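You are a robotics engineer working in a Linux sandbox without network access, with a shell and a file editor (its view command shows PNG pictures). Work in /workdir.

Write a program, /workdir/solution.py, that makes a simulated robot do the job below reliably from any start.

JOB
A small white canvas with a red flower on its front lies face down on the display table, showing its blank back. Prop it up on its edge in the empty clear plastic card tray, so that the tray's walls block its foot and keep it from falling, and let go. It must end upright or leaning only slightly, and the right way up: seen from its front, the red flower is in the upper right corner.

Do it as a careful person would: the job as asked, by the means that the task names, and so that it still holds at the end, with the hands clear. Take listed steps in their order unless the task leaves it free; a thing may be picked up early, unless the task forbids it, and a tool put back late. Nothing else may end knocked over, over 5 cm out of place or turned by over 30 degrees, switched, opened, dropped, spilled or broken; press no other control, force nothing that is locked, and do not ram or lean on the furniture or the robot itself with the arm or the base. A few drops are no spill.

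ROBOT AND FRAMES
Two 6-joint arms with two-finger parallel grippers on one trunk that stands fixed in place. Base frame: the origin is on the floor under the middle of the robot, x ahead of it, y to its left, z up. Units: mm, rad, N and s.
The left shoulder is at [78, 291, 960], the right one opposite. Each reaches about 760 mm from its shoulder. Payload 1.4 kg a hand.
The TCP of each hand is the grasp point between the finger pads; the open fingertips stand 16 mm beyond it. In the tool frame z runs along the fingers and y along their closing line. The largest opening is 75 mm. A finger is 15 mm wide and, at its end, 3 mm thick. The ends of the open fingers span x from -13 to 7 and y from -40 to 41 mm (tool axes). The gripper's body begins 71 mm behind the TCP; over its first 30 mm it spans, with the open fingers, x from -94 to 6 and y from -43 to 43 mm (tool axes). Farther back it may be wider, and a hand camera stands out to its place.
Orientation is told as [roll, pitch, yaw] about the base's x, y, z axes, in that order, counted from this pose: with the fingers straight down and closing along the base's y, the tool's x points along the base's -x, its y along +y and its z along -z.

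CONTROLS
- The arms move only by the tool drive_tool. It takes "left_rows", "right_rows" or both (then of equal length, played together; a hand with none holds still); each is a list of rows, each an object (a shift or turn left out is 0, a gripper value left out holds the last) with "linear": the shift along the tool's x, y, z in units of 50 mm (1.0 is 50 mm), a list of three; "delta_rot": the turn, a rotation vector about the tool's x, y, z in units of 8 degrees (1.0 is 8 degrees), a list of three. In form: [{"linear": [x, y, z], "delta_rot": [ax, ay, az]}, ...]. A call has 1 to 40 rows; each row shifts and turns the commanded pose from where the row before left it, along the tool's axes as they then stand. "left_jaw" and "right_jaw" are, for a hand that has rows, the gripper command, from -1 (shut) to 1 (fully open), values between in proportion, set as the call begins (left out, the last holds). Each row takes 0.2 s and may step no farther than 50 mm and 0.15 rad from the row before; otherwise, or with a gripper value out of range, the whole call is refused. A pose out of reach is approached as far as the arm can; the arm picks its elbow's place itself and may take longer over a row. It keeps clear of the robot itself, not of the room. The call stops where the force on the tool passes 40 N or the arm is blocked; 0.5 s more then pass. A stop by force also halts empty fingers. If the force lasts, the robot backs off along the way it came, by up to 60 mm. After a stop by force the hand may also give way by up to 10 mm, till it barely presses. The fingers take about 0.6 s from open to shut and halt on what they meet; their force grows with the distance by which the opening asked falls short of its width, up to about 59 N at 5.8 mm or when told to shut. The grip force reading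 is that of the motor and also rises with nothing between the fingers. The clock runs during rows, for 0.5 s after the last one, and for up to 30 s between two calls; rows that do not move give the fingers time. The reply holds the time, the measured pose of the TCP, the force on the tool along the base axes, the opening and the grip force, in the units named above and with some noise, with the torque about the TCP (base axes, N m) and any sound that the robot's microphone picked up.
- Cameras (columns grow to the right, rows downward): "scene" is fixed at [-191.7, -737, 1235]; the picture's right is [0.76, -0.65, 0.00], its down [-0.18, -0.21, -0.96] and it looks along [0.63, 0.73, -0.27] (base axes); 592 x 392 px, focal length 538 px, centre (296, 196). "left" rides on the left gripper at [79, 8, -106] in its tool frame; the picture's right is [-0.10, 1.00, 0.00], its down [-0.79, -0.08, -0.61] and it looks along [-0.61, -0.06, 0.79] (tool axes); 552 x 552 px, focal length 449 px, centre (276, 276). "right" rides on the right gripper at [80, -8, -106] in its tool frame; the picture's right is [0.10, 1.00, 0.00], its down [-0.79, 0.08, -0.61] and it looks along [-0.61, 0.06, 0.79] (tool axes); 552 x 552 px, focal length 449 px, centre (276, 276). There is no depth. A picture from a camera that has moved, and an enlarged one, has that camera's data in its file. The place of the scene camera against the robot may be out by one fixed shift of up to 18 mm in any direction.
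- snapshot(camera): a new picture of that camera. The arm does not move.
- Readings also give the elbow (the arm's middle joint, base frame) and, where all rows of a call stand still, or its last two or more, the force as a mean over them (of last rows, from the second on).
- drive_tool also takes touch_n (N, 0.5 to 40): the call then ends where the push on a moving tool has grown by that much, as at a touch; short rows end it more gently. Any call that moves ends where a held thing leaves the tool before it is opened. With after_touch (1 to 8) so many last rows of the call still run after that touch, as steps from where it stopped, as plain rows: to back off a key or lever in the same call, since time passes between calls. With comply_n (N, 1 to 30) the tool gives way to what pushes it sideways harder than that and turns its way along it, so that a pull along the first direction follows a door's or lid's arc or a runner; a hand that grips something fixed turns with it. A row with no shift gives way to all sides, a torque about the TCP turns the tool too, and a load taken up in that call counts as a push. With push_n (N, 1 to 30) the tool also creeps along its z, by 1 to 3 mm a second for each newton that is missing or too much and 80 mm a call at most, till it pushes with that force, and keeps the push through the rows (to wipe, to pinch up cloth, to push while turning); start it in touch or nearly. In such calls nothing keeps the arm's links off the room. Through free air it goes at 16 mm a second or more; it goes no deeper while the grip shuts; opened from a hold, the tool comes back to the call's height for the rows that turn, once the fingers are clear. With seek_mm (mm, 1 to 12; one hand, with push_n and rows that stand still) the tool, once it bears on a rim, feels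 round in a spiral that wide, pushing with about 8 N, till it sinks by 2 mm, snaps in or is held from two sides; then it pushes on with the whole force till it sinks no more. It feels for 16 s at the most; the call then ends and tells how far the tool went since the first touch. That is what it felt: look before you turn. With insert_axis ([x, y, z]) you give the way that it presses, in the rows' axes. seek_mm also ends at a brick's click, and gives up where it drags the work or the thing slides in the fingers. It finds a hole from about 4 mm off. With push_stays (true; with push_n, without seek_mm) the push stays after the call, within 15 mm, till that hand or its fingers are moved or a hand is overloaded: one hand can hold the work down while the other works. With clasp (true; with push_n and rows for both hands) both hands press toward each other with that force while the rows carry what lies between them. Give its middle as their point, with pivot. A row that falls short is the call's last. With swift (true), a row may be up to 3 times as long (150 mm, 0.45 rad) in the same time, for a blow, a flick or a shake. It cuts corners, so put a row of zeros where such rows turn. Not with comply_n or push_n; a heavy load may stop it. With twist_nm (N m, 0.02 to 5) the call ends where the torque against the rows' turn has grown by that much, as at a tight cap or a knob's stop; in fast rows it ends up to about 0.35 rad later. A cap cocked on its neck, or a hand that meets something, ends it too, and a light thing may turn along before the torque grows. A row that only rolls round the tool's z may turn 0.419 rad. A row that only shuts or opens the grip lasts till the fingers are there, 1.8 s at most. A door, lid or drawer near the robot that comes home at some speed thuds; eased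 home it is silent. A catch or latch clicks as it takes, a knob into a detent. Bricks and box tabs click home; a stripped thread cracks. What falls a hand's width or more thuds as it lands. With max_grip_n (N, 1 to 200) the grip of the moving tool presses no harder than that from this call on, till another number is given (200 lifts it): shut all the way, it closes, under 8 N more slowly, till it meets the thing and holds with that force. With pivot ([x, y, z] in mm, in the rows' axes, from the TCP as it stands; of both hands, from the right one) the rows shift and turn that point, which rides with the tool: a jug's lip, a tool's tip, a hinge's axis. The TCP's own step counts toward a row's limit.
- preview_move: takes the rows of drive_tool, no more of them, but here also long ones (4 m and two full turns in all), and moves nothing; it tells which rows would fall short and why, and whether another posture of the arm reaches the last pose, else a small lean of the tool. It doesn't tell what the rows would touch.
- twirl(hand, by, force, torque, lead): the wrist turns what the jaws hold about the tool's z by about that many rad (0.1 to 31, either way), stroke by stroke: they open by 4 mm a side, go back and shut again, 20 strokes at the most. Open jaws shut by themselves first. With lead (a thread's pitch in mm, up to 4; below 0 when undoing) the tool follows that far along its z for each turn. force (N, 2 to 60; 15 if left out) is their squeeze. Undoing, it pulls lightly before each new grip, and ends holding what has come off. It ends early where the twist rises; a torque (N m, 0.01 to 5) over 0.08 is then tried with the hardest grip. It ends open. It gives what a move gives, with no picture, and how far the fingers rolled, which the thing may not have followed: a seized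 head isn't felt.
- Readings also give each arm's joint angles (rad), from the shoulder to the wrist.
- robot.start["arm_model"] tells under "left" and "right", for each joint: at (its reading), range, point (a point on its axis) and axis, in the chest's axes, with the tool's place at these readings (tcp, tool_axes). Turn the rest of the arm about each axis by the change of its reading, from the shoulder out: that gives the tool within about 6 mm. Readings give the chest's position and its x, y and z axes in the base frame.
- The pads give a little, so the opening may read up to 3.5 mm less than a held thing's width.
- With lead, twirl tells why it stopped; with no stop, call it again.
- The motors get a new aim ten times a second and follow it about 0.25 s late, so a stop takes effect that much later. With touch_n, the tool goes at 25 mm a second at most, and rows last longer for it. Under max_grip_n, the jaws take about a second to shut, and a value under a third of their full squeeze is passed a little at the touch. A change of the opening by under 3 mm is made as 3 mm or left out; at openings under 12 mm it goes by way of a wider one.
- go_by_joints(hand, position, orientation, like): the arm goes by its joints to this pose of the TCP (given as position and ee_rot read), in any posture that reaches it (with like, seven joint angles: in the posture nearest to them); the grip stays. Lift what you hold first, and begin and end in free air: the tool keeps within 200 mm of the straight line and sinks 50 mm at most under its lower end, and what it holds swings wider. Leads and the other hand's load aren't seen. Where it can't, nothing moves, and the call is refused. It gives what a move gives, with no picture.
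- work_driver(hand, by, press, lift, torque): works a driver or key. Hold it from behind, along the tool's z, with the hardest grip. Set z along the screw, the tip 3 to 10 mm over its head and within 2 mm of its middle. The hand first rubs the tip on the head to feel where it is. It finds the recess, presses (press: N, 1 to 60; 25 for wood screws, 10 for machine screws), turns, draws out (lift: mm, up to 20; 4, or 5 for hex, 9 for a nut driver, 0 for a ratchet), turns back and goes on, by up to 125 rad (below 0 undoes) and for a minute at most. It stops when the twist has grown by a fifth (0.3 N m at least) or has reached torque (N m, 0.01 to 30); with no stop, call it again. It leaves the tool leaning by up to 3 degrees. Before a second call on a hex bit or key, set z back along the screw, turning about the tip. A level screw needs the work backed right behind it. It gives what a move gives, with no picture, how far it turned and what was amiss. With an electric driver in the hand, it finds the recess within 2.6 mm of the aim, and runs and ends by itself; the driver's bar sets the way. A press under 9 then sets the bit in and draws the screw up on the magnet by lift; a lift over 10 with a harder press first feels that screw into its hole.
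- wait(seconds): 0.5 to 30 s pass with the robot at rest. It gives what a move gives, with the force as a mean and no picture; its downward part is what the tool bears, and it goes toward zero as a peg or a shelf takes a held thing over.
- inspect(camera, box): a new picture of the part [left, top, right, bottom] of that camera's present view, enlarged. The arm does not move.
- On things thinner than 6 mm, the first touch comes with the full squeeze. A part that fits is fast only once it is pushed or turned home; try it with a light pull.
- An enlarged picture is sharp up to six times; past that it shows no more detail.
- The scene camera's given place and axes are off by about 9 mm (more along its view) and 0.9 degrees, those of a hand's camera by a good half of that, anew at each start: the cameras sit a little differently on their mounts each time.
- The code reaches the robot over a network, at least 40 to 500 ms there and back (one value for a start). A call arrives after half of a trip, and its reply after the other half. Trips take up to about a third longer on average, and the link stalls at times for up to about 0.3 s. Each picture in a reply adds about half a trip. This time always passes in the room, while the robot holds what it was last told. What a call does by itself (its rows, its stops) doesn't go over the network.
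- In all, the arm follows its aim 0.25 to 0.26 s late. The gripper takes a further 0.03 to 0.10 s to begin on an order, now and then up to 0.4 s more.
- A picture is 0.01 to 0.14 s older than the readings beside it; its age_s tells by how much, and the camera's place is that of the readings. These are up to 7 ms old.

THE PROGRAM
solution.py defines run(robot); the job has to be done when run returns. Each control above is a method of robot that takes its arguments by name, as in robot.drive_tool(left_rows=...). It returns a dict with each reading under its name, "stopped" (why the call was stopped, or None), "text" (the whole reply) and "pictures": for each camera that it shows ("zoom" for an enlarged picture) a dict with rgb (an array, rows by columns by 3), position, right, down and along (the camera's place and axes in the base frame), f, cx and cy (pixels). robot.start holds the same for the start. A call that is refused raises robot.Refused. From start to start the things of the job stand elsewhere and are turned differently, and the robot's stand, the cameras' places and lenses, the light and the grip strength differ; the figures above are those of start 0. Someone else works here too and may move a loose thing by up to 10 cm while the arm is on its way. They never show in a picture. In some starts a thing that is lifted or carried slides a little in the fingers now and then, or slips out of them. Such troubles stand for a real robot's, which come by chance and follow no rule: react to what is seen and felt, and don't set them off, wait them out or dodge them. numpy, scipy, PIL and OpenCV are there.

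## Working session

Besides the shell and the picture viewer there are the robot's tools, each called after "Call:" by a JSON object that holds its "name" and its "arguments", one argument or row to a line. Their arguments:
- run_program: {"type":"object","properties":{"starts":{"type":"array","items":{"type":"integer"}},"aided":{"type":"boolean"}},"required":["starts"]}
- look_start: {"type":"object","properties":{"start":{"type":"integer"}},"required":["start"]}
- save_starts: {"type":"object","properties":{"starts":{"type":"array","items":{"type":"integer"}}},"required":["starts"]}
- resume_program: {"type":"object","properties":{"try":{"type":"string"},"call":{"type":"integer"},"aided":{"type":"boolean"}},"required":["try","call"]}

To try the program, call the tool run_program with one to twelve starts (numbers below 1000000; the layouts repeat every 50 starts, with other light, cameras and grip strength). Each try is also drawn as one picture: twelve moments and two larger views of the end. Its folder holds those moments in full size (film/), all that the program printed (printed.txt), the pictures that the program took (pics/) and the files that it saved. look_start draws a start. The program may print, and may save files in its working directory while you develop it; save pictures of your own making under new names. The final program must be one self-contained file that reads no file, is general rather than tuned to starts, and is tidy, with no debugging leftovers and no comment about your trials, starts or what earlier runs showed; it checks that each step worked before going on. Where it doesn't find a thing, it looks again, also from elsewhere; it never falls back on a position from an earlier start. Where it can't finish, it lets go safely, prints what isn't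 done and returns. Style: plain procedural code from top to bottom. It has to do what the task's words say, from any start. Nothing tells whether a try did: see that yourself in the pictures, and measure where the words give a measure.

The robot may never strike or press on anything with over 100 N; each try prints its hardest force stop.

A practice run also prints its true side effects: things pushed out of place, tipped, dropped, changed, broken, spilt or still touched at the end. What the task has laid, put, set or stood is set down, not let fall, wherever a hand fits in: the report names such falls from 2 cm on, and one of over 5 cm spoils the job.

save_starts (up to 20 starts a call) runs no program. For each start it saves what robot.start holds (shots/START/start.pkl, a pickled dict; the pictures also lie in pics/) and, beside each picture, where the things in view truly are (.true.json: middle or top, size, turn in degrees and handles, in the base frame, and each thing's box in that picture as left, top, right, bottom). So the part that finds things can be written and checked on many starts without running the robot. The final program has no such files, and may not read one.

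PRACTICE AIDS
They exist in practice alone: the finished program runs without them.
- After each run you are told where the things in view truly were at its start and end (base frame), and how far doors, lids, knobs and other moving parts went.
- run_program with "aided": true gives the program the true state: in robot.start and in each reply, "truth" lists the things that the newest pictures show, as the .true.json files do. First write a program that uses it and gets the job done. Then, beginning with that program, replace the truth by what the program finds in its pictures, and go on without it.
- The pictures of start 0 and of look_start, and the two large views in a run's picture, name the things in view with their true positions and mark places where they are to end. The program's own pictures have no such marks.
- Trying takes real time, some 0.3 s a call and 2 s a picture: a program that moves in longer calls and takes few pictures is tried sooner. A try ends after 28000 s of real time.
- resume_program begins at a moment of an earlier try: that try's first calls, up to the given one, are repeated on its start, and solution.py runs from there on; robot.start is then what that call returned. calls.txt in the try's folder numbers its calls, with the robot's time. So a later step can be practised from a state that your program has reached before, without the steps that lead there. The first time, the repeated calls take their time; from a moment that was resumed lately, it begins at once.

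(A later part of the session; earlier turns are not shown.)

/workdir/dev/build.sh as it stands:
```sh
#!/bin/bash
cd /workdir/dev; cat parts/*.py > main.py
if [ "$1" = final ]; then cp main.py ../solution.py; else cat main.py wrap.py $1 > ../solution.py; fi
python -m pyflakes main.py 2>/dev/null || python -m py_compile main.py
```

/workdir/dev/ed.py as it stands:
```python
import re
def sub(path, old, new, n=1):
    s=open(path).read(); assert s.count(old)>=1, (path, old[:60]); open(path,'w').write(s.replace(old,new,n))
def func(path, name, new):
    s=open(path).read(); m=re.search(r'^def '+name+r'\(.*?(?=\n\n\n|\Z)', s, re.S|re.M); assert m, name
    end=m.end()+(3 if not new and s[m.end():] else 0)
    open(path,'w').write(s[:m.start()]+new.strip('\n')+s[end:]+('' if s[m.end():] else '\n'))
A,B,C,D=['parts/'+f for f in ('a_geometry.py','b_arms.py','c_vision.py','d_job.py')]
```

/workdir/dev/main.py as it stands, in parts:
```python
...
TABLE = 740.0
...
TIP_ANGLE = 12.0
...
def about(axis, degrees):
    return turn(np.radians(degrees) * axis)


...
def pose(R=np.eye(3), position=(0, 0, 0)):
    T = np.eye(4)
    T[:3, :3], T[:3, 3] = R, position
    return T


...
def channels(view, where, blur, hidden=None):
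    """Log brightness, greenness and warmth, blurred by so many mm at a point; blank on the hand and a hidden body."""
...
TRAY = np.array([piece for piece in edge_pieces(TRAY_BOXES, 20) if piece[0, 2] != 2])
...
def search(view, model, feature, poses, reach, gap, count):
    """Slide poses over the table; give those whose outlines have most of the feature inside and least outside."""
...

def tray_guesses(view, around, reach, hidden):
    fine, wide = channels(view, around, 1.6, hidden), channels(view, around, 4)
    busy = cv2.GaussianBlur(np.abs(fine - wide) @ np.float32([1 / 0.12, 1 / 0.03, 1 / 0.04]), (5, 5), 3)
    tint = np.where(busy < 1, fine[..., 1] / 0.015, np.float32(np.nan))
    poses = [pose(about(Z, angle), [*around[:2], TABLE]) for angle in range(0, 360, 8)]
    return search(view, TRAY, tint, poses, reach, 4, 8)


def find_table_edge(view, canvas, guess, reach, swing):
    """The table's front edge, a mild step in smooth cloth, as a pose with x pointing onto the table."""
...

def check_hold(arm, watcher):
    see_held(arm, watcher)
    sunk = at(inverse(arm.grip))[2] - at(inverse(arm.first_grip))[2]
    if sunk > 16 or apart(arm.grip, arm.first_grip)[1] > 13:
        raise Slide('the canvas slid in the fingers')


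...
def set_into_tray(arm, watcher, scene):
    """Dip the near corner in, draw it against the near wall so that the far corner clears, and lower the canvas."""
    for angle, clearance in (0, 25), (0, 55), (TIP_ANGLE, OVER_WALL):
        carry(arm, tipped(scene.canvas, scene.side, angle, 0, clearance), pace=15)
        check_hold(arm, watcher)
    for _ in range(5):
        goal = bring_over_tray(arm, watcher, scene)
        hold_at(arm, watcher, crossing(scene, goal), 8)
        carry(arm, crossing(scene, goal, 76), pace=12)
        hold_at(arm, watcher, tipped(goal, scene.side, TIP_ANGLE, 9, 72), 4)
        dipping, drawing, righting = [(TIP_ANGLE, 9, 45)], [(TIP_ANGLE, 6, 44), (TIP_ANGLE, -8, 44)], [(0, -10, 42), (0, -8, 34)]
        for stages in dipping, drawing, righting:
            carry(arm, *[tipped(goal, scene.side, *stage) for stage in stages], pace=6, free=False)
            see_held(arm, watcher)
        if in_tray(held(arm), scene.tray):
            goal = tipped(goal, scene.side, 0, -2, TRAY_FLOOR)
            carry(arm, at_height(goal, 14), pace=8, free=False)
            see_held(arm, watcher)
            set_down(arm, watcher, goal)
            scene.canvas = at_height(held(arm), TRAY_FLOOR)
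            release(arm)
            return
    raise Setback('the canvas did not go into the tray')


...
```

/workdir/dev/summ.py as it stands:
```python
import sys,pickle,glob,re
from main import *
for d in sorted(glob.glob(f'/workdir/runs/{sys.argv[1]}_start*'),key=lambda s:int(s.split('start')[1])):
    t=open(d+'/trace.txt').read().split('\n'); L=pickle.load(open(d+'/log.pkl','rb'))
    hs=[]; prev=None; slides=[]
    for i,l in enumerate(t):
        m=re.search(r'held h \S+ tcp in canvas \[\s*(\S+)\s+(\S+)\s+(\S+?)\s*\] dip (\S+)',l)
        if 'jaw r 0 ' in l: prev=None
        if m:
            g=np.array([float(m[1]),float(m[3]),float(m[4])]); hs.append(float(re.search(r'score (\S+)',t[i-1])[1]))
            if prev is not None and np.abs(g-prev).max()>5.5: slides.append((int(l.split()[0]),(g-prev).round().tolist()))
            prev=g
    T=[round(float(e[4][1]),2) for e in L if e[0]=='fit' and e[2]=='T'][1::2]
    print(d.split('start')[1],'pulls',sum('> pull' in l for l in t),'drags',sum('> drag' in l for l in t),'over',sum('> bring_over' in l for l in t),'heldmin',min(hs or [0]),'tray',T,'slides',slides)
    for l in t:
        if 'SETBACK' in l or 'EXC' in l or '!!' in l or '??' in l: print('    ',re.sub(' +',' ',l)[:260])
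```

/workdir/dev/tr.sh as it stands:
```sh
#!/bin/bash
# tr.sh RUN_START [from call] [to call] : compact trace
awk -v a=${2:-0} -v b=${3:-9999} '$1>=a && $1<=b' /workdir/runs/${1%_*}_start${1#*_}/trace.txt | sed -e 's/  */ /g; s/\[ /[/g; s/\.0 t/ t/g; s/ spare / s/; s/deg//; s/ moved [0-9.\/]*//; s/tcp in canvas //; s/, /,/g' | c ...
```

```bash
cd /workdir/dev; cat > /tmp/e.py <<'E'
import sys; sys.path.insert(0,'/workdir/dev')
from ed import *
func(C,'tray_guesses','''def tray_guesses(view, around, reach, hidden):
    """Poses in which the clear tray would account for a patch that is greener, or brighter, than the cloth round it."""
    fine, wide = channels(view, around, 1.6, hidden), channels(view, around, 4)
    busy = cv2.GaussianBlur(np.abs(fine - wide) @ np.float32([1 / 0.12, 1 / 0.03, 1 / 0.04]), (5, 5), 3)
    tint = np.where(busy < 1, fine[..., 1] / 0.015, np.float32(np.nan))
    sheen = np.where(busy < 2, fine[..., 0] / 0.05, np.float32(np.nan))
    poses = [pose(about(Z, angle), [*around[:2], TABLE]) for angle in range(0, 360, 8)]
    return search(view, TRAY, tint, poses, reach, 4, 8) + search(view, TRAY, sheen, poses, reach, 4, 4)
''')
sub(D,'''        dipping, drawing, righting = [(TIP_ANGLE, 9, 45)], [(TIP_ANGLE, 6, 44), (TIP_ANGLE, -8, 44)], [(0, -10, 42), (0, -8, 34)]
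        for stages in dipping, drawing, righting:
''','''        for stages in dipping, drawing, righting:
''')
sub(D,'''        check_hold(arm, watcher)
    for _ in range(5):
        goal = bring_over_tray''','''        check_hold(arm, watcher)
    dipping = [(TIP_ANGLE, 9, 45)]
    drawing = [(TIP_ANGLE, 6, 44), (TIP_ANGLE, -8, 44)]
    righting = [(0, -10, 42), (0, -8, 34)]
    for _ in range(5):
        goal = bring_over_tray''')
E
python /tmp/e.py; ./build.sh; grep -n "def tray_guesses" -A9 main.py
```

```text
507:def tray_guesses(view, around, reach, hidden):
508-    """Poses in which the clear tray would account for a patch that is greener, or brighter, than the cloth round it."""
509-    fine, wide = channels(view, around, 1.6, hidden), channels(view, around, 4)
510-    busy = cv2.GaussianBlur(np.abs(fine - wide) @ np.float32([1 / 0.12, 1 / 0.03, 1 / 0.04]), (5, 5), 3)
511-    tint = np.where(busy < 1, fine[..., 1] / 0.015, np.float32(np.nan))
512-    sheen = np.where(busy < 2, fine[..., 0] / 0.05, np.float32(np.nan))
513-    poses = [pose(about(Z, angle), [*around[:2], TABLE]) for angle in range(0, 360, 8)]
514-    return search(view, TRAY, tint, poses, reach, 4, 8) + search(view, TRAY, sheen, poses, reach, 4, 4)
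515-
516-
```

Call:
{"name": "run_program", "arguments": {
  "starts": [202,205,211,225,228,233,208,206,216,234],
  "aided": true
}}

```text
start 202: the program ran to its end; ended at 169 s after 83 calls; force stops 0; side effects: none; picture: runs/046_start202/film.png
truly, at the start (base frame, mm): red flower canvas middle [643.0, 81.0, 752.0], turned 180.0 degrees; right card tray top [656.0, -46.0, 742.0], turned 158.0 degrees
truly, at the end (base frame, mm): red flower canvas middle [658.0, -39.0, 804.0], turned 159.0 degrees; right card tray top [654.0, -43.0, 742.0], turned 159.0 degrees; workshop flyer pad middle [743.0, 252.0, 887.0], turned -95.0 degrees; clipboard middle [746.0, 252.0, 889.0], turned -95.0 degrees; clipboard clip middle [788.0, 249.0, 1015.0], turned to -1.1 degrees (shut -3.0, open 25.0); wire flower middle [680.0, 419.0, 762.0], turned -90.0 degrees; wire easel middle [759.0, 251.0, 834.0], turned -95.0 degrees; black loop flower middle [664.0, -313.0, 836.0], turned -89.0 degrees; wire flower middle [630.0, 516.0, 771.0], turned -102.0 degrees; small clear bottle middle [684.0, -338.0, 789.0], turned -90.0 degrees; contact card bundle middle [661.0, -189.0, 773.0], turned -104.0 degrees; picture sign middle [714.0, -202.0, 826.0], turned -104.0 degrees; business card stand middle [661.0, -189.0, 760.0], turned -104.0 degrees; right acrylic card tray middle [654.0, -43.0, 785.0], turned 159.0 degrees; mixed rose bunch middle [823.0, -316.0, 955.0], turned -90.0 degrees
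truly, parts that move: clipboard clip turns from -3 (shut) to 25 (open) degrees: -1.1 at the start, -1.1 to -1.1 on the way, -1.1 at the end
Done: the canvas stands upright in the tray.

start 205: the program ran to its end; ended at 193 s after 98 calls; force stops 0; side effects: none; picture: runs/046_start205/film.png
truly, at the start (base frame, mm): red flower canvas middle [643.0, 31.0, 752.0], turned 180.0 degrees; right card tray top [640.0, -105.0, 742.0], turned 88.0 degrees; right acrylic card tray middle [640.0, -105.0, 785.0], turned 88.0 degrees; contact card bundle middle [661.0, -239.0, 773.0], turned -104.0 degrees; black loop flower middle [664.0, -363.0, 836.0], turned -89.0 degrees; business card stand middle [661.0, -239.0, 760.0], turned -104.0 degrees; picture sign middle [714.0, -252.0, 826.0], turned -104.0 degrees
truly, at the end (base frame, mm): red flower canvas middle [630.0, -103.0, 804.0], turned -105.0 degrees; right card tray top [632.0, -106.0, 742.0], turned 78.0 degrees; black loop flower middle [664.0, -363.0, 836.0], turned -89.0 degrees; workshop flyer pad middle [743.0, 202.0, 887.0], turned -95.0 degrees; clipboard middle [746.0, 202.0, 889.0], turned -95.0 degrees; contact card bundle middle [661.0, -239.0, 773.0], turned -104.0 degrees; clipboard clip middle [788.0, 199.0, 1015.0], turned to -1.1 degrees (shut -3.0, open 25.0); small clear bottle middle [684.0, -388.0, 789.0], turned -90.0 degrees; picture sign middle [714.0, -252.0, 826.0], turned -104.0 degrees; business card stand middle [661.0, -239.0, 760.0], turned -104.0 degrees; wire easel middle [759.0, 201.0, 834.0], turned -95.0 degrees; right acrylic card tray middle [632.0, -106.0, 785.0], turned 78.0 degrees; mixed rose bunch middle [823.0, -366.0, 955.0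], turned -90.0 degrees
truly, parts that move: clipboard clip turns from -3 (shut) to 25 (open) degrees: -1.1 at the start, -1.1 to -1.1 on the way, -1.1 at the end
Done: the canvas stands upright in the tray.

start 211: the program ran to its end; ended at 384 s after 174 calls; force stops 0; side effects: none; picture: runs/046_start211/film.png
truly, at the start (base frame, mm): red flower canvas middle [592.0, -19.0, 752.0], turned 180.0 degrees; right card tray top [661.0, -154.0, 742.0], turned 90.0 degrees; contact card bundle middle [611.0, -289.0, 773.0], turned -104.0 degrees; business card stand middle [611.0, -289.0, 760.0], turned -104.0 degrees; picture sign middle [664.0, -302.0, 826.0], turned -104.0 degrees; right acrylic card tray middle [661.0, -154.0, 785.0], turned 90.0 degrees; black loop flower middle [614.0, -413.0, 836.0], turned -89.0 degrees; workshop flyer pad middle [693.0, 152.0, 887.0], turned -95.0 degrees
truly, at the end (base frame, mm): red flower canvas middle [672.0, -157.0, 804.0], turned -105.0 degrees; right card tray top [664.0, -157.0, 742.0], turned 81.0 degrees; black loop flower middle [614.0, -413.0, 836.0], turned -89.0 degrees; workshop flyer pad middle [693.0, 152.0, 887.0], turned -95.0 degrees; clipboard middle [696.0, 152.0, 889.0], turned -95.0 degrees; contact card bundle middle [611.0, -289.0, 773.0], turned -104.0 degrees; clipboard clip middle [738.0, 149.0, 1015.0], turned to -1.1 degrees (shut -3.0, open 25.0); picture sign middle [676.0, -305.0, 826.0], turned -98.0 degrees; business card stand middle [611.0, -289.0, 760.0], turned -104.0 degrees; small clear bottle middle [634.0, -438.0, 789.0], turned -90.0 degrees; wire easel middle [709.0, 151.0, 834.0], turned -95.0 degrees; mixed rose bunch middle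 [773.0, -416.0, 955.0], turned -90.0 degrees; right acrylic card tray middle [664.0, -157.0, 785.0], turned 81.0 degrees; gold-necked bottle middle [776.0, -436.0, 869.0], turned -90.0 degrees
truly, parts that move: clipboard clip turns from -3 (shut) to 25 (open) degrees: -1.1 at the start, -1.1 to -1.1 on the way, -1.1 at the end
Setback: the canvas did not come down.
Setback: the canvas was not where it had been seen.
Setback: the canvas was not where it had been seen.
Done: the canvas stands upright in the tray.

start 225: the program ran to its end; ended at 209 s after 101 calls; force stops 0; side effects: none; picture: runs/046_start225/film.png
truly, at the start (base frame, mm): red flower canvas middle [642.0, 81.0, 752.0], turned -180.0 degrees; right card tray top [751.0, -10.0, 742.0], turned 1.0 degrees; black loop flower middle [664.0, -313.0, 836.0], turned -89.0 degrees; contact card bundle middle [661.0, -189.0, 773.0], turned -104.0 degrees; business card stand middle [661.0, -189.0, 760.0], turned -104.0 degrees; picture sign middle [714.0, -202.0, 826.0], turned -104.0 degrees
truly, at the end (base frame, mm): red flower canvas middle [749.0, -12.0, 804.0], turned -179.0 degrees; right card tray top [746.0, -10.0, 742.0], turned 1.0 degrees; workshop flyer pad middle [743.0, 252.0, 887.0], turned -95.0 degrees; clipboard middle [746.0, 252.0, 889.0], turned -95.0 degrees; wire flower middle [680.0, 419.0, 762.0], turned -90.0 degrees; wire flower middle [630.0, 516.0, 771.0], turned -102.0 degrees; clipboard clip middle [788.0, 249.0, 1015.0], turned to -1.1 degrees (shut -3.0, open 25.0); black loop flower middle [664.0, -313.0, 836.0], turned -89.0 degrees; wire easel middle [759.0, 251.0, 834.0], turned -95.0 degrees; potted scarlet roses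 middle [685.0, 609.0, 813.0], turned -90.0 degrees; green flower card middle [875.0, 489.0, 1019.0], turned -90.0 degrees; small clear bottle middle [684.0, -338.0, 789.0], turned -90.0 degrees; teal flower card middle [899.0, 431.0, 867.0], turned -90.0 degrees; contact card bundle middle [661.0, -189.0, 773.0], turned -104.0 degrees; picture sign middle [714.0, -202.0, 826.0], turned -104.0 degrees; pink flower card middle [899.0, 431.0, 1107.0], turned -90.0 degrees
truly, parts that move: clipboard clip turns from -3 (shut) to 25 (open) degrees: -1.1 at the start, -1.1 to -1.1 on the way, -1.1 at the end
Done: the canvas stands upright in the tray.

start 228: the program ran to its end; ended at 164 s after 85 calls; force stops 0; side effects: none; picture: runs/046_start228/film.png
truly, at the start (base frame, mm): red flower canvas middle [593.0, 31.0, 752.0], turned 180.0 degrees; right card tray top [629.0, -104.0, 742.0], turned 92.0 degrees; right acrylic card tray middle [629.0, -104.0, 785.0], turned 92.0 degrees; contact card bundle middle [611.0, -239.0, 773.0], turned -104.0 degrees; black loop flower middle [614.0, -363.0, 836.0], turned -89.0 degrees; picture sign middle [664.0, -252.0, 826.0], turned -104.0 degrees; business card stand middle [611.0, -239.0, 760.0], turned -104.0 degrees
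truly, at the end (base frame, mm): red flower canvas middle [633.0, -105.0, 804.0], turned -99.0 degrees; right card tray top [630.0, -105.0, 742.0], turned 91.0 degrees; black loop flower middle [614.0, -363.0, 836.0], turned -89.0 degrees; workshop flyer pad middle [693.0, 202.0, 887.0], turned -95.0 degrees; clipboard middle [696.0, 202.0, 889.0], turned -95.0 degrees; contact card bundle middle [611.0, -239.0, 773.0], turned -104.0 degrees; picture sign middle [664.0, -252.0, 826.0], turned -104.0 degrees; small clear bottle middle [634.0, -388.0, 789.0], turned -90.0 degrees; business card stand middle [611.0, -239.0, 760.0], turned -104.0 degrees; clipboard clip middle [738.0, 199.0, 1015.0], turned to -1.1 degrees (shut -3.0, open 25.0); wire easel middle [709.0, 201.0, 834.0], turned -95.0 degrees; mixed rose bunch middle [773.0, -366.0, 955.0], turned -90.0 degrees; right acrylic card tray middle [630.0, -105.0, 785.0], turned 91.0 degrees; gold-necked bottle middle [776.0, -386.0, 869.0], turned -90.0 degrees
truly, parts that move: clipboard clip turns from -3 (shut) to 25 (open) degrees: -1.1 at the start, -1.1 to -1.1 on the way, -1.1 at the end
Setback: the canvas slid in the fingers.
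Done: the canvas stands upright in the tray.

start 233: the program ran to its end; ended at 189 s after 98 calls; force stops 0; side effects: none; picture: runs/046_start233/film.png
truly, at the start (base frame, mm): red flower canvas middle [642.0, -19.0, 752.0], turned -180.0 degrees; right card tray top [751.0, -110.0, 742.0], turned 1.0 degrees; contact card bundle middle [661.0, -289.0, 773.0], turned -104.0 degrees
truly, at the end (base frame, mm): red flower canvas middle [752.0, -121.0, 804.0], turned -179.0 degrees; right card tray top [750.0, -111.0, 742.0], turned 1.0 degrees; workshop flyer pad middle [743.0, 152.0, 887.0], turned -95.0 degrees; clipboard middle [746.0, 152.0, 889.0], turned -95.0 degrees; wire flower middle [680.0, 319.0, 762.0], turned -90.0 degrees; clipboard clip middle [788.0, 149.0, 1015.0], turned to -1.1 degrees (shut -3.0, open 25.0); wire flower middle [630.0, 416.0, 771.0], turned -102.0 degrees; wire easel middle [759.0, 151.0, 834.0], turned -95.0 degrees; black loop flower middle [664.0, -413.0, 836.0], turned -89.0 degrees; potted scarlet roses middle [685.0, 509.0, 813.0], turned -90.0 degrees; green flower card middle [875.0, 389.0, 1019.0], turned -90.0 degrees; contact card bundle middle [661.0, -289.0, 773.0], turned -104.0 degrees; pink flower card middle [899.0, 331.0, 1107.0], turned -90.0 degrees; picture sign middle [714.0, -302.0, 826.0], turned -104.0 degrees; business card stand middle [661.0, -289.0, 760.0], turned -104.0 degrees; small clear bottle middle [684.0, -438.0, 789.0], turned -90.0 degrees
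truly, parts that move: clipboard clip turns from -3 (shut) to 25 (open) degrees: -1.1 at the start, -1.1 to -1.1 on the way, -1.1 at the end
Done: the canvas stands upright in the tray.

start 208: the program ran to its end; ended at 186 s after 86 calls; force stops 0; side effects: none; picture: runs/046_start208/film.png
truly, at the start (base frame, mm): red flower canvas middle [593.0, 31.0, 752.0], turned 180.0 degrees; right card tray top [641.0, -109.0, 742.0], turned 177.0 degrees; contact card bundle middle [611.0, -239.0, 773.0], turned -104.0 degrees; black loop flower middle [614.0, -363.0, 836.0], turned -89.0 degrees; picture sign middle [664.0, -252.0, 826.0], turned -104.0 degrees; business card stand middle [611.0, -239.0, 760.0], turned -104.0 degrees; right acrylic card tray middle [641.0, -109.0, 785.0], turned 177.0 degrees; workshop flyer pad middle [693.0, 202.0, 887.0], turned -95.0 degrees; clipboard middle [697.0, 202.0, 889.0], turned -95.0 degrees; clipboard clip middle [738.0, 199.0, 1015.0], turned to -1.1 degrees (shut -3.0, open 25.0)
truly, at the end (base frame, mm): red flower canvas middle [638.0, -101.0, 804.0], turned 175.0 degrees; right card tray top [635.0, -107.0, 742.0], turned 176.0 degrees; workshop flyer pad middle [693.0, 202.0, 887.0], turned -95.0 degrees; clipboard middle [696.0, 202.0, 889.0], turned -95.0 degrees; black loop flower middle [614.0, -363.0, 836.0], turned -89.0 degrees; clipboard clip middle [738.0, 199.0, 1015.0], turned to -1.1 degrees (shut -3.0, open 25.0); wire easel middle [709.0, 201.0, 834.0], turned -95.0 degrees; contact card bundle middle [611.0, -239.0, 773.0], turned -104.0 degrees; small clear bottle middle [634.0, -388.0, 789.0], turned -90.0 degrees; picture sign middle [664.0, -252.0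, 826.0], turned -104.0 degrees; business card stand middle [611.0, -239.0, 760.0], turned -104.0 degrees; mixed rose bunch middle [773.0, -366.0, 955.0], turned -90.0 degrees; right acrylic card tray middle [635.0, -107.0, 785.0], turned 176.0 degrees; gold-necked bottle middle [776.0, -386.0, 869.0], turned -90.0 degrees
truly, parts that move: clipboard clip turns from -3 (shut) to 25 (open) degrees: -1.1 at the start, -1.1 to -1.1 on the way, -1.1 at the end; card spinner carousel turns from 0 (shut) to 360 (open) degrees: 0 at the start, 0 to 0 on the way, 0 at the end
Done: the canvas stands upright in the tray.

start 206: the program ran to its end; ended at 186 s after 88 calls; force stops 0; side effects: none; picture: runs/046_start206/film.png
truly, at the start (base frame, mm): red flower canvas middle [643.0, 81.0, 752.0], turned 180.0 degrees; right card tray top [686.0, -64.0, 742.0], turned -160.0 degrees
truly, at the end (base frame, mm): red flower canvas middle [691.0, -68.0, 804.0], turned -161.0 degrees; right card tray top [687.0, -64.0, 742.0], turned -161.0 degrees; workshop flyer pad middle [743.0, 252.0, 887.0], turned -95.0 degrees; clipboard middle [746.0, 252.0, 889.0], turned -95.0 degrees; clipboard clip middle [788.0, 249.0, 1015.0], turned to -1.1 degrees (shut -3.0, open 25.0); wire easel middle [759.0, 251.0, 834.0], turned -95.0 degrees; wire flower middle [680.0, 419.0, 762.0], turned -90.0 degrees; black loop flower middle [664.0, -313.0, 836.0], turned -89.0 degrees; wire flower middle [630.0, 516.0, 771.0], turned -102.0 degrees; small clear bottle middle [684.0, -338.0, 789.0], turned -90.0 degrees; green flower card middle [875.0, 489.0, 1019.0], turned -90.0 degrees; potted scarlet roses middle [685.0, 609.0, 813.0], turned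 -90.0 degrees; contact card bundle middle [661.0, -189.0, 773.0], turned -104.0 degrees; pink flower card middle [899.0, 431.0, 1107.0], turned -90.0 degrees; teal flower card middle [899.0, 431.0, 867.0], turned -90.0 degrees; picture sign middle [714.0, -202.0, 826.0], turned -104.0 degrees
truly, parts that move: clipboard clip turns from -3 (shut) to 25 (open) degrees: -1.1 at the start, -1.1 to -1.1 on the way, -1.1 at the end
Done: the canvas stands upright in the tray.

start 216: the program ran to its end; ended at 163 s after 88 calls; force stops 0; side effects: none; picture: runs/046_start216/film.png
truly, at the start (base frame, mm): red flower canvas middle [643.0, 81.0, 752.0], turned 180.0 degrees; right card tray top [679.0, -60.0, 742.0], turned -149.0 degrees; black loop flower middle [664.0, -313.0, 836.0], turned -89.0 degrees; contact card bundle middle [661.0, -189.0, 773.0], turned -104.0 degrees; business card stand middle [661.0, -189.0, 760.0], turned -104.0 degrees; picture sign middle [714.0, -202.0, 826.0], turned -104.0 degrees; right acrylic card tray middle [679.0, -60.0, 785.0], turned -149.0 degrees
truly, at the end (base frame, mm): red flower canvas middle [679.0, -60.0, 804.0], turned -151.0 degrees; right card tray top [676.0, -61.0, 742.0], turned -151.0 degrees; black loop flower middle [664.0, -313.0, 836.0], turned -89.0 degrees; workshop flyer pad middle [743.0, 252.0, 887.0], turned -95.0 degrees; clipboard middle [746.0, 252.0, 889.0], turned -95.0 degrees; clipboard clip middle [788.0, 249.0, 1015.0], turned to -1.1 degrees (shut -3.0, open 25.0); wire flower middle [680.0, 419.0, 762.0], turned -90.0 degrees; wire easel middle [759.0, 251.0, 834.0], turned -95.0 degrees; wire flower middle [630.0, 516.0, 771.0], turned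 -102.0 degrees; small clear bottle middle [684.0, -338.0, 789.0], turned -90.0 degrees; contact card bundle middle [661.0, -189.0, 773.0], turned -104.0 degrees; picture sign middle [714.0, -202.0, 826.0], turned -104.0 degrees; business card stand middle [661.0, -189.0, 760.0], turned -104.0 degrees; mixed rose bunch middle [823.0, -316.0, 955.0], turned -90.0 degrees; potted scarlet roses middle [685.0, 609.0, 813.0], turned -90.0 degrees
truly, parts that move: clipboard clip turns from -3 (shut) to 25 (open) degrees: -1.1 at the start, -1.1 to -1.1 on the way, -1.1 at the end
Done: the canvas stands upright in the tray.

start 234: the program ran to its end; ended at 194 s after 89 calls; force stops 0; side effects: none; picture: runs/046_start234/film.png
truly, at the start (base frame, mm): red flower canvas middle [642.0, 31.0, 752.0], turned -180.0 degrees; right card tray top [751.0, -60.0, 742.0], turned 1.0 degrees; contact card bundle middle [661.0, -239.0, 773.0], turned -104.0 degrees; business card stand middle [661.0, -239.0, 760.0], turned -104.0 degrees; picture sign middle [714.0, -252.0, 826.0], turned -104.0 degrees
truly, at the end (base frame, mm): red flower canvas middle [747.0, -59.0, 804.0], turned -179.0 degrees; right card tray top [744.0, -60.0, 742.0], turned 2.0 degrees; workshop flyer pad middle [743.0, 202.0, 887.0], turned -95.0 degrees; clipboard middle [746.0, 202.0, 889.0], turned -95.0 degrees; clipboard clip middle [788.0, 199.0, 1015.0], turned to -1.1 degrees (shut -3.0, open 25.0); black loop flower middle [664.0, -363.0, 836.0], turned -89.0 degrees; wire flower middle [680.0, 369.0, 762.0], turned -90.0 degrees; wire flower middle [630.0, 466.0, 771.0], turned -102.0 degrees; wire easel middle [759.0, 201.0, 834.0], turned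 -95.0 degrees; potted scarlet roses middle [685.0, 559.0, 813.0], turned -90.0 degrees; green flower card middle [875.0, 439.0, 1019.0], turned -90.0 degrees; contact card bundle middle [661.0, -239.0, 773.0], turned -104.0 degrees; small clear bottle middle [684.0, -388.0, 789.0], turned -90.0 degrees; picture sign middle [714.0, -252.0, 826.0], turned -104.0 degrees; business card stand middle [661.0, -239.0, 760.0], turned -104.0 degrees; pink flower card middle [899.0, 381.0, 1107.0], turned -90.0 degrees
truly, parts that move: clipboard clip turns from -3 (shut) to 25 (open) degrees: -1.1 at the start, -1.1 to -1.1 on the way, -1.1 at the end; card spinner carousel turns from 0 (shut) to 360 (open) degrees: 0 at the start, 0 to 0 on the way, 0 at the end
Done: the canvas stands upright in the tray.
```

```bash
cd /workdir/dev; python summ.py 046; ./tr.sh 046_start211 30 120 | cut -c1-230
```

```text
202 pulls 2 drags 0 over 1 heldmin 1.55 tray [0.99, 1.24, 1.08, 0.83] slides []
205 pulls 2 drags 0 over 1 heldmin 1.64 tray [1.04, 0.78, 0.52, 0.73, 0.52] slides [(62, [8.0, 4.0, 4.0]), (67, [-5.0, -10.0, 2.0]), (77, [-8.0, -3.0, -1.0])]
206 pulls 2 drags 0 over 1 heldmin 1.69 tray [1.03, 0.59, 0.28, 0.6, 0.56] slides []
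208 pulls 2 drags 0 over 1 heldmin 1.66 tray [1.24, 1.37, 1.33, 0.65] slides [(57, [12.0, -4.0, -0.0])]
211 pulls 1 drags 0 over 2 heldmin 1.68 tray [1.15, 1.31, 1.23, 1.31, 0.56, 1.23, 0.28, 0.51, 1.27, 0.58, 0.98, 0.63, 0.57] slides [(48, [-3.0, 11.0, -7.0])]
      67 146.7 SETBACK the canvas did not come down ['do_job', 'place', 'set_into_tray', 'set_down'] C=[665, -152, 818] y-99.0 t16 T=[665, -154, 785] y85.0 t0
      89 207.1 SETBACK the canvas was not where it had been seen ['do_job', 'reach_round', 'take_bearings'] C=[602, -5, 801] y-176.0 t0 T=[665, -154, 785] y85.0 t0
     109 256.3 SETBACK the canvas was not where it had been seen ['do_job', 'reach_round', 'take_bearings'] C=[602, -5, 801] y-176.0 t0 T=[665, -154, 785] y85.0 t0
216 pulls 2 drags 0 over 1 heldmin 1.72 tray [1.39, 0.75, 0.56, 0.64, 0.6] slides []
225 pulls 3 drags 0 over 1 heldmin 0.42 tray [1.24, 1.24, 1.29, 0.81] slides [(70, [7.0, -4.0, -2.0])]
228 pulls 1 drags 0 over 1 heldmin 1.72 tray [1.48, 1.17, 1.09, 0.55] slides [(60, [-6.0, 3.0, 2.0])]
233 pulls 3 drags 0 over 1 heldmin 1.64 tray [1.01, 0.92, 0.83, 0.46, 0.26] slides []
234 pulls 2 drags 0 over 1 heldmin 1.8 tray [0.37, 1.1, 1.15, 1.14, 0.45] slides []awk: fatal: cannot open file `/workdir/runs/046_startstart211/trace.txt' for reading: No such file or directory
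```

View /workdir/runs/046_start211/film.png

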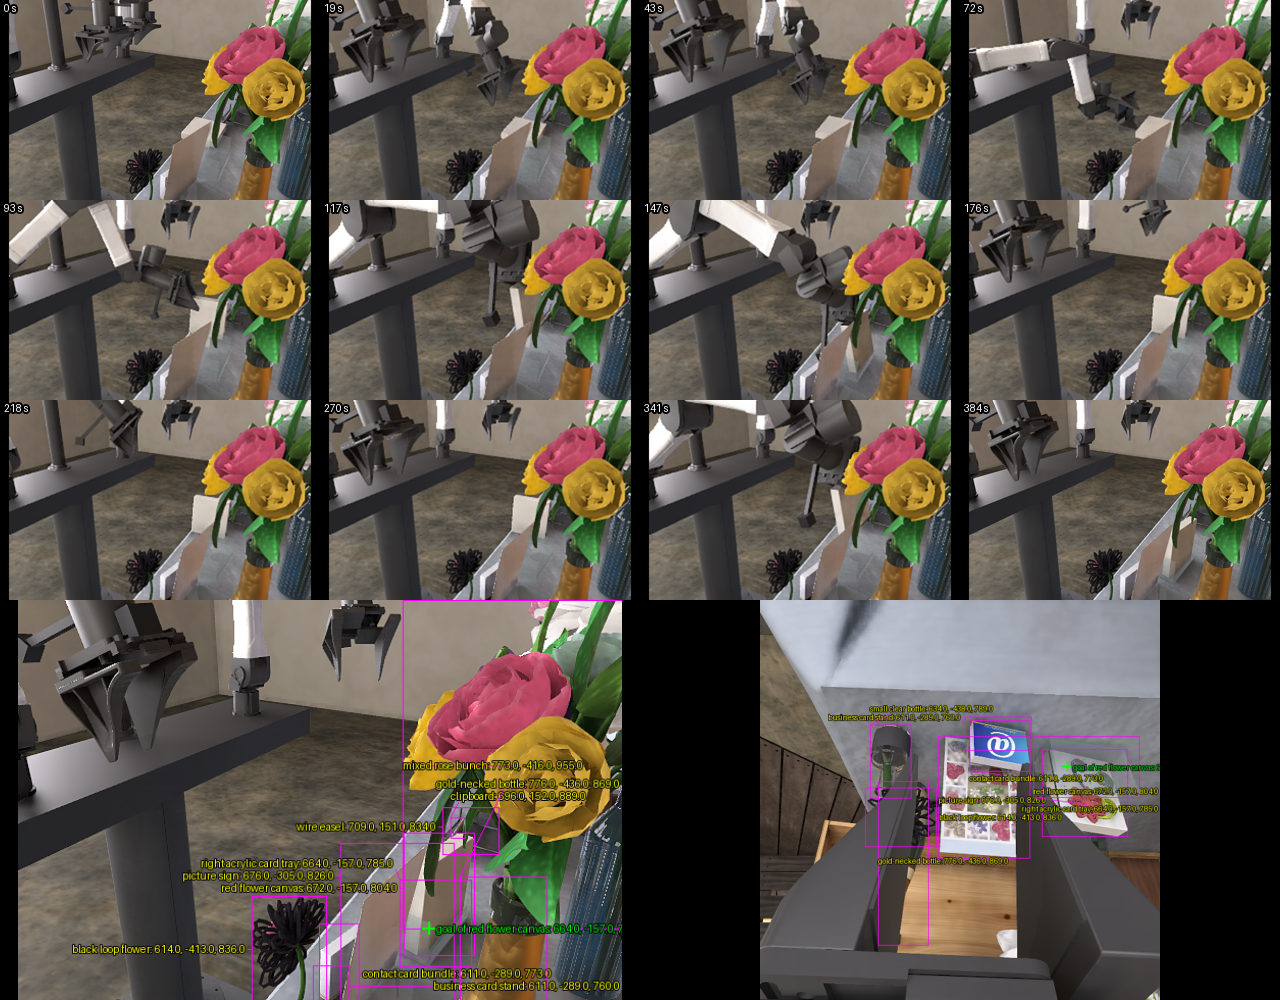

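```bash
cd /workdir/dev; ./tr.sh 046_211 24 110 | cut -c1-215
```

```text
 24 72.4 go r [483.3 12.6 752.5] err [-0.3 0.6 0.8] 0.2 s9 w74.9 C=[573,-20,752] y-177 t90
 25 73.7 jaw r 60 -> 60.1 C=[573,-20,752] y-177 t90
 26 75.4 go r [518.1 8.9 752.5] err [-0.2 -0.2 -0.6] 0.2 s13 w60.1 C=[573,-20,752] y-177 t90
 27 76.7 jaw r 37 -> 37.1 C=[573,-20,752] y-177 t90
 28 78.4 go r [538. 6.7 752.5] err [0.2 0.5 0.2] 0.3 s16 w37.1 C=[573,-20,752] y-177 t90
 29 79.9 jaw r 0 -> 24.6 C=[574,-20,753] y-177 t90
 30 81.0 > stand_up
 31 87.5 go r [565.5 -13. 859.2] err [0.8 -0.4 -1. ] 0.4 s27 w24.6 C=[598,-8,828] y-179 t1
 32 87.5 FIT C [608.3 -4.2 830.6 hx2.2 upz+ t1.4] score 1.72 | C=[598,-8,828] y-179 t1 T=[661,-154,785] y90 t0
 32 87.5 FIT C [607.6 -3.4 831.1 hx2.0 upz+ t1.4] score 1.79 | C=[598,-8,828] y-179 t1 T=[661,-154,785] y90 t0
 32 87.5 held h 28.8 [-41. 0. 27.4] dip 12.1 corr [2.2 0.1 -0.2] [10.2 3.6 -1.5]
 32 87.5 flower [607.6 -3.4 831.1 hx2.0 upz+ t1.3]
 32 87.5 > stand_on_spot
 33 90.8 go r [566.9 -12.9 840.4] err [-0.5 -1.5 -0.6] 0.4 s27 w24.6 C=[597,-16,809] y-177 t1
 34 90.8 FIT C [607.2 -12.2 811.9 hx3.6 upz+ t0.0] score 1.79 | C=[597,-16,809] y-177 t1 T=[661,-154,785] y90 t0
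 34 90.8 held h 10.5 [-40.9 0. 27.8] dip 12.0 corr [2.2 0.1 -0.3] [10.3 3.3 -1.5]
 34 90.8 > set_down
 35 93.4 go r [567.1 -12.9 824.8] err [-0.3 2.9 5.2] 0.8 s27 w24.6 C=[598,-14,801] y-176 t0
 36 93.4 FIT C [607.6 -9.5 803.5 hx4.7 upz+ t0.0] score 1.82 | C=[598,-14,801] y-176 t0 T=[661,-154,785] y90 t0
 36 93.4 held h 2.1 [-40.6 0. 26.7] dip 11.7 corr [2.3 0.1 0.4] [10.5 0.3 -1.5]
 36 93.4 > shift_grip
 37 96.2 jaw r 52 -> 52.6 C=[598,-13,801] y-176 t0
 38 99.1 go r [601.7 -10. 842. ] err [-0.9 -0.5 -1.1] 0.2 s21 w52.6 C=[598,-13,801] y-176 t0
 39 101.2 jaw r 0 -> 24.6 C=[598,-10,801] y-177 t0
 40 102.3 > set_into_tray
 41 103.9 go r [600.8 -10.6 865.9] err [1.8 0.6 -0.4] 0.3 s21 w24.6 C=[599,-10,824] y-177 t0
 42 103.9 FIT C [609.3 -6.7 826.4 hx4.5 upz+ t0.0] score 1.68 | C=[599,-10,824] y-177 t0 T=[661,-154,785] y90 t0
 42 103.9 held h 25.1 [-6.8 0.1 39. ] dip 35.4 corr [1.8 0. 0.2] [10.2 3.3 -1.5]
 43 106.4 go r [600.9 -10. 895. ] err [-1. 1.2 -1. ] 0.1 s20 w24.6 C=[596,-11,853] y-176 t0
 44 106.4 FIT C [606.5 -8.3 854.7 hx5.3 upz+ t0.0] score 1.85 | C=[596,-11,853] y-176 t0 T=[661,-154,785] y90 t0
 44 106.4 held h 53.1 [-6.3 0.1 39.4] dip 36.0 corr [1.7 0. 0.8] [10.2 3.4 -1.5]
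 45 109.9 go r [579.5 -11.7 963.1] err [-0.9 -0.6 -0.6] 0.3 s25 w24.6 C=[585,-16,924] y-177 t11
 46 109.9 FIT C [594.2 -14.7 926.2 hx5.3 upz+ t12.8] score 1.84 | C=[585,-16,924] y-177 t11 T=[661,-154,785] y90 t0
 46 109.9 held h 114.6 [-6.9 0.1 38.8] dip 37.0 corr [0.9 -0. 1. ] [10.5 0.3 -1.5]
 46 109.9 > bring_over_tray
 46 109.9 > plan_placing
 46 109.9 chose (0,14,-6,0)
 47 116.6 go r [636.8 -180.4 962.2] err [2.1 -3.1 2.1] 1.0 s4 w24.6 C=[638,-175,914] y-97 t12
 48 116.6 FIT C [651.1 -171.2 916.8 hx84.4 upz+ t12.9] score 1.83 | C=[638,-175,914] y-97 t13 T=[661,-154,785] y90 t0
 48 116.6 held h 110.7 [-9.8 0.1 49.6] dip 30.0 corr [1.4 2.1 -0.1] [10.7 0.2 -1.5]
 49 116.6 > find_tray
 49 116.6 FIT T [675.7 -147.3 741.7 hx92.4 upz+ t0.4] score 0.88 | C=[638,-175,914] y-97 t13 T=[661,-154,785] y90 t0
 50 116.6 FIT T [678.1 -153.2 739.8 hx90.8 upz+ t0.5] score 1.23 | C=[638,-175,914] y-97 t13 T=[661,-154,785] y90 t0
 50 116.6 > plan_placing
 50 116.6 chose (0,14,-9,0)
 51 122.9 go r [635.3 -188.9 971.9] err [1.7 -0.9 -2. ] 0.7 s9 w24.6 C=[638,-175,921] y-97 t18
 52 122.9 FIT C [651.6 -172.4 923.4 hx84.6 upz+ t18.0] score 1.95 | C=[638,-175,921] y-97 t18 T=[661,-154,785] y90 t0
 52 122.9 held h 111.7 [-9.2 0.1 50.9] dip 30.3 corr [1.4 2.4 0.1] [11. 0.2 -1.4]
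 53 125.7 go r [641.6 -189.5 934.3] err [-0.7 -0.4 -4.5] 0.2 s11 w24.6 C=[641,-175,883] y-96 t18
 54 127.2 go r [644.9 -171.5 930.3] err [-1.4 0.3 -1.2] 0.2 s12 w24.6 C=[644,-159,881] y-97 t18
 55 127.2 FIT C [658.1 -155.9 882.8 hx84.6 upz+ t18.2] score 1.87 | C=[644,-159,881] y-97 t18 T=[661,-154,785] y90 t0
 55 127.2 held h 71 [-6.9 0.1 50.3] dip 30.2 corr [1.5 2.4 -0.1] [11.7 0.1 -1.2]
 56 130.6 go r [649.8 -169.7 903.2] err [-1.1 -0.6 2.8] 0.4 s13 w24.6 C=[648,-158,858] y-97 t18
 57 130.6 FIT C [663.5 -156.3 859.7 hx84.4 upz+ t17.9] score 1.87 | C=[648,-158,858] y-97 t18 T=[661,-154,785] y90 t0
 57 130.6 held h 47.9 [-5.8 0.1 50.2] dip 30.3 corr [1.5 2.5 -0.2] [13. -0.1 -0.9]
 58 133.7 go r [647.6 -185.5 902.3] err [-0.6 1.2 2.8] 0.2 s12 w24.6 C=[645,-169,857] y-96 t18
 59 133.7 FIT C [661.6 -168.1 857.8 hx85.1 upz+ t18.3] score 1.79 | C=[645,-169,857] y-96 t18 T=[661,-158,785] y89 t0
 59 133.7 held h 46 [-7.6 0.1 51.5] dip 30.4 corr [1.5 2.5 0.1] [13.3 -0.1 -0.8]
 60 138.0 go r [654. -163.8 886.2] err [0.9 -0.1 4.7] 0.4 s12 w24.6 C=[653,-162,839] y-100 t14
 61 138.0 FIT C [668.8 -160.2 840.4 hx81.0 upz+ t14.4] score 1.90 | C=[653,-162,839] y-100 t14 T=[661,-163,785] y87 t0
 61 138.0 held h 37.5 [-5.2 0.1 52.3] dip 30.6 corr [1.6 2.2 -0.7] [13.2 -0.1 -0.8]
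 62 141.0 go r [660.3 -156.2 866.9] err [2.4 -1.6 4.5] 0.9 s11 w24.6 C=[661,-157,820] y-100 t15
 63 141.0 FIT C [677.4 -154.9 820.1 hx81.4 upz+ t14.8] score 1.93 | C=[661,-157,820] y-100 t15 T=[661,-159,785] y87 t0
 63 141.0 held h 17.8 [-5.3 0.1 53.1] dip 30.3 corr [1.7 2.2 -0.8] [13.5 -0.2 -0.8]
 63 141.0 > set_down
 64 143.8 go r [660.1 -156.3 852.2] err [4.4 0.5 16.2] 1.8 s11 w24.6 C=[664,-154,818] y-99 t16
 65 143.8 FIT C [680.2 -152.1 818.6 hx81.9 upz+ t15.7] score 1.96 | C=[664,-154,818] y-99 t16 T=[663,-156,785] y86 t0
 65 143.8 held h 15.8 [-5.2 0.1 52.1] dip 30.3 corr [1.6 2.1 -0.8] [14.3 -0.3 -0.5]
 66 146.7 go r [660.3 -156.3 846.2] err [6.3 1.5 21.2] 2.7 s12 w24.6 C=[665,-152,818] y-99 t16
 67 146.7 FIT C [682.2 -150.6 817.6 hx81.9 upz+ t16.3] score 1.95 | C=[665,-152,818] y-99 t16 T=[665,-154,785] y85 t0
 67 146.7 held h 14.2 [-5.2 0.1 52.1] dip 30.3 corr [1.6 2.1 -0.8] [14.4 -0.3 -0.5]
 67 146.7 SETBACK the canvas did not come down ['do_job','place','set_into_tray','set_down'] C=[665,-152,818] y-99 t16 T=[665,-154,785] y85 t0
 67 146.7 > let_go
 67 146.7 > carry_to_spot
 68 156.0 go r [602.7 -10.4 968.1] err [-2.7 0. -0.5] 0.6 s20 w24.6 C=[593,-10,908] y-176 t2
 69 160.7 go r [602.7 -10.4 845.1] err [3.4 5.5 16.5] 2.0 s25 w24.6 C=[601,-6,803] y-176 t2
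 69 160.7 > release
 70 162.0 jaw r 42 -> 42.5 C=[602,-5,801] y-176 t0
 71 165.3 go r [553.6 -9.4 930.3] err [0.7 1.2 0.1] 0.3 s29 w42.5 C=[602,-5,801] y-176 t0
 72 167.2 go r [483.6 -9.4 965.3] err [-0.2 0.7 -0.6] 0.4 s27 w42.5 C=[602,-5,801] y-176 t0
 73 168.5 jaw r 75 -> 74.9 C=[602,-5,801] y-176 t0
 74 171.8 go r [380. -350. 1000.] err [-3.2 0.8 1.5] 0.2 s28 w74.9 C=[602,-5,801] y-176 t0
 74 171.8 > let_go
 75 172.9 jaw l 75 -> 74.9 C=[602,-5,801] y-176 t0
 76 175.6 go l [380. 350. 1000.] err [-0.1 -0.4 -1.1] 0.4 s28 w74.9 C=[602,-5,801] y-176 t0
 76 175.6 > do_job
 76 175.6 > survey
 77 176.8 go l [380. 350. 1000.] err [0.3 -0.2 1. ] 0.3 s28 w74.9 C=[602,-5,801] y-176 t0
 78 179.6 go r [458.4 -121.9 1012.6] err [-2.1 -0. -0.8] 0.3 s11 w74.9 C=[602,-5,801] y-176 t0
 79 179.6 FIT C [727.7 105.9 729.5 hx-57.1 upy- t1.2] score 0.88 | C=[602,-5,801] y-176 t0 T=[665,-154,785] y85 t0
 79 179.6 FIT C [598.4 -0.2 799.9 hx7.3 upz+ t1.1] score 1.94 | C=[602,-5,801] y-176 t0 T=[665,-154,785] y85 t0
 79 179.6 level [597.4 3.8 801.0 hx7.3 upz+ t0.0] tilt [1.1 0.3 0. ] offset [0. 0. -0.6]
 79 179.6 EDGE [545.0 2.4 740.0 hx3.4 upz+ t0.0] inset 52.4
 79 179.6 > find_tray
 79 179.6 FIT T [665.0 -142.8 743.8 hx87.3 upz+ t0.8] score 1.29 | C=[602,-5,801] y-176 t0 T=[665,-154,785] y85 t0
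 80 179.6 FIT T [665.4 -143.0 743.3 hx87.2 upz+ t0.8] score 1.31 | C=[602,-5,801] y-176 t0 T=[665,-154,785] y85 t0
 80 179.6 flower None
 81 187.7 go r [380. -350. 1000.] err [2.6 0.2 2.9] 0.6 s28 w74.9 C=[602,-5,801] y-176 t0
 81 187.7 > start_watching
 82 190.3 go l [400.4 193.1 1000.3] err [-0.3 -0.5 3.3] 0.3 s28 w74.9 C=[602,-5,801] y-176 t0
 83 190.3 FIT C [630.6 -42.3 772.9 hx-5.0 upz+ t4.5] score 0.92 | C=[602,-5,801] y-176 t0 T=[665,-154,785] y85 t0
 83 190.3 FIT C [605.9 -1.9 798.4 hx4.6 upz+ t0.7] score 1.74 | C=[602,-5,801] y-176 t0 T=[665,-154,785] y85 t0
 84 190.3 FIT C [606.5 -2.2 798.1 hx4.4 upz+ t0.7] score 1.90 | C=[602,-5,801] y-176 t0 T=[665,-154,785] y85 t0
 84 190.3 level [609.0 -1.7 801.0 hx4.4 upz+ t0.0] tilt [0.1 -0.7 0. ] offset [0. 0. 0.8]
 84 190.3 > find_tray
 84 190.3 FIT T [673.9 -150.2 739.7 hx85.2 upz+ t0.7] score 0.38 | C=[602,-5,801] y-176 t0 T=[665,-154,785] y85 t0
 85 190.3 FIT T [676.2 -152.9 738.9 hx86.7 upz+ t0.4] score 0.56 | C=[602,-5,801] y-176 t0 T=[665,-154,785] y85 t0
 86 190.3 FIT T [676.2 -153.3 738.9 hx86.9 upz+ t0.5] score 0.58 | C=[602,-5,801] y-176 t0 T=[665,-154,785] y85 t0
 86 190.3 > plan_placing
 86 190.3 chose (0,14,-9,4)
 86 190.3 > reach_round
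 86 190.3 > take_bearings
 87 207.1 go r [479.2 -64.5 876.6] err [0.5 1.1 -2.8] 0.5 s26 w74.9 C=[602,-5,801] y-176 t0
 88 207.1 FIT C [623.6 52.1 791.4 hx40.1 upz+ t3.3] score 1.87 | C=[602,-5,801] y-176 t0 T=[665,-154,785] y85 t0
 88 207.1 FIT C [603.9 -0.6 801.4 hx6.1 upz+ t2.3] score 1.85 | C=[602,-5,801] y-176 t0 T=[665,-154,785] y85 t0
 89 207.1 FIT C [609.6 -1.3 801.3 hx4.5 upz+ t0.1] score 1.89 | C=[602,-5,801] y-176 t0 T=[665,-154,785] y85 t0
 89 207.1 SETBACK the canvas was not where it had been seen ['do_job','reach_round','take_bearings'] C=[602,-5,801] y-176 t0 T=[665,-154,785] y85 t0
 89 207.1 > let_go
 89 207.1 > release
 90 211.7 jaw r 42 -> 41.7 C=[602,-5,801] y-176 t0
 91 215.2 go r [443.9 -84.4 957.1] err [1.1 -0.2 -0.1] 0.2 s27 w41.7 C=[602,-5,801] y-176 t0
 92 217.1 go r [373.9 -84.4 992.1] err [0.7 0.7 2.1] 0.5 s24 w41.7 C=[602,-5,801] y-176 t0
 93 218.4 jaw r 75 -> 74.9 C=[602,-5,801] y-176 t0
 94 221.1 go r [380. -350. 1000.] err [0.1 -0.5 -4.4] 0.4 s28 w74.9 C=[602,-5,801] y-176 t0
 94 221.1 > let_go
 95 222.2 jaw l 75 -> 74.9 C=[602,-5,801] y-176 t0
 96 224.9 go l [380. 350. 1000.] err [-1. 0.5 -1.4] 0.5 s28 w74.9 C=[602,-5,801] y-176 t0
 96 224.9 > do_job
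 96 224.9 > survey
 97 226.2 go l [380. 350. 1000.] err [1.9 -0.6 3. ] 0.9 s28 w74.9 C=[602,-5,801] y-176 t0
 98 228.9 go r [458.4 -121.9 1012.6] err [-1.5 0.4 0.1] 0.3 s11 w74.9 C=[602,-5,801] y-176 t0
 99 228.9 FIT C [728.4 105.4 719.7 hx-57.0 upy- t3.3] score 0.92 | C=[602,-5,801] y-176 t0 T=[665,-154,785] y85 t0
 99 228.9 FIT C [598.1 -0.9 799.4 hx7.4 upz+ t1.2] score 1.91 | C=[602,-5,801] y-176 t0 T=[665,-154,785] y85 t0
 99 228.9 level [597.4 3.7 801.0 hx7.4 upz+ t0.0] tilt [1.2 0.2 0. ] offset [0. 0. -0.6]
 99 228.9 EDGE [544.6 2.6 740.0 hx3.5 upz+ t0.0] inset 52.8
 99 228.9 > find_tray
 99 228.9 FIT T [665.0 -143.1 743.9 hx87.2 upz+ t0.8] score 1.23 | C=[602,-5,801] y-176 t0 T=[665,-154,785] y85 t0
100 228.9 FIT T [666.0 -142.9 742.8 hx87.7 upz+ t0.6] score 1.27 | C=[602,-5,801] y-176 t0 T=[665,-154,785] y85 t0
100 228.9 flower None
101 237.0 go r [380. -350. 1000.] err [0.2 -0.7 1.1] 0.5 s28 w74.9 C=[602,-5,801] y-176 t0
101 237.0 > start_watching
102 239.7 go l [400.7 193.1 1000.1] err [0.4 1.3 0.4] 0.2 s28 w74.9 C=[602,-5,801] y-176 t0
103 239.7 FIT C [623.6 -30.7 781.2 hx-1.6 upz+ t2.8] score 1.12 | C=[602,-5,801] y-176 t0 T=[665,-154,785] y85 t0
103 239.7 FIT C [605.5 -2.1 798.2 hx4.4 upz+ t0.7] score 1.71 | C=[602,-5,801] y-176 t0 T=[665,-154,785] y85 t0
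104 239.7 FIT C [606.1 -2.3 797.8 hx4.3 upz+ t0.7] score 1.90 | C=[602,-5,801] y-176 t0 T=[665,-154,785] y85 t0
104 239.7 level [608.6 -2.0 801.0 hx4.3 upz+ t0.0] tilt [0.1 -0.7 -0. ] offset [0. 0. 1.]
104 239.7 > find_tray
104 239.7 FIT T [675.2 -155.8 739.6 hx86.9 upz+ t0.2] score 0.28 | C=[602,-5,801] y-176 t0 T=[665,-154,785] y85 t0
105 239.7 FIT T [675.9 -153.8 738.3 hx86.1 upz+ t0.3] score 0.57 | C=[602,-5,801] y-176 t0 T=[665,-154,785] y85 t0
106 239.7 FIT T [675.6 -153.2 738.7 hx86.5 upz+ t0.4] score 0.51 | C=[602,-5,801] y-176 t0 T=[665,-154,785] y85 t0
106 239.7 > plan_placing
106 239.7 chose (0,14,-9,3)
106 239.7 > reach_round
106 239.7 > take_bearings
107 256.3 go r [478.8 -64.7 876.6] err [-1.5 -0. -0.6] 0.3 s26 w74.9 C=[602,-5,801] y-176 t0
108 256.3 FIT C [624.4 53.3 785.2 hx39.6 upz+ t8.1] score 1.88 | C=[602,-5,801] y-176 t0 T=[665,-154,785] y85 t0
108 256.3 FIT C [603.5 0.1 801.3 hx6.2 upz+ t2.3] score 1.85 | C=[602,-5,801] y-176 t0 T=[665,-154,785] y85 t0
109 256.3 FIT C [609.0 -1.2 801.1 hx4.4 upz+ t0.1] score 1.89 | C=[602,-5,801] y-176 t0 T=[665,-154,785] y85 t0
109 256.3 SETBACK the canvas was not where it had been seen ['do_job','reach_round','take_bearings'] C=[602,-5,801] y-176 t0 T=[665,-154,785] y85 t0
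109 256.3 > let_go
109 256.3 > release
110 260.6 jaw r 42 -> 41.7 C=[602,-5,801] y-176 t0
```

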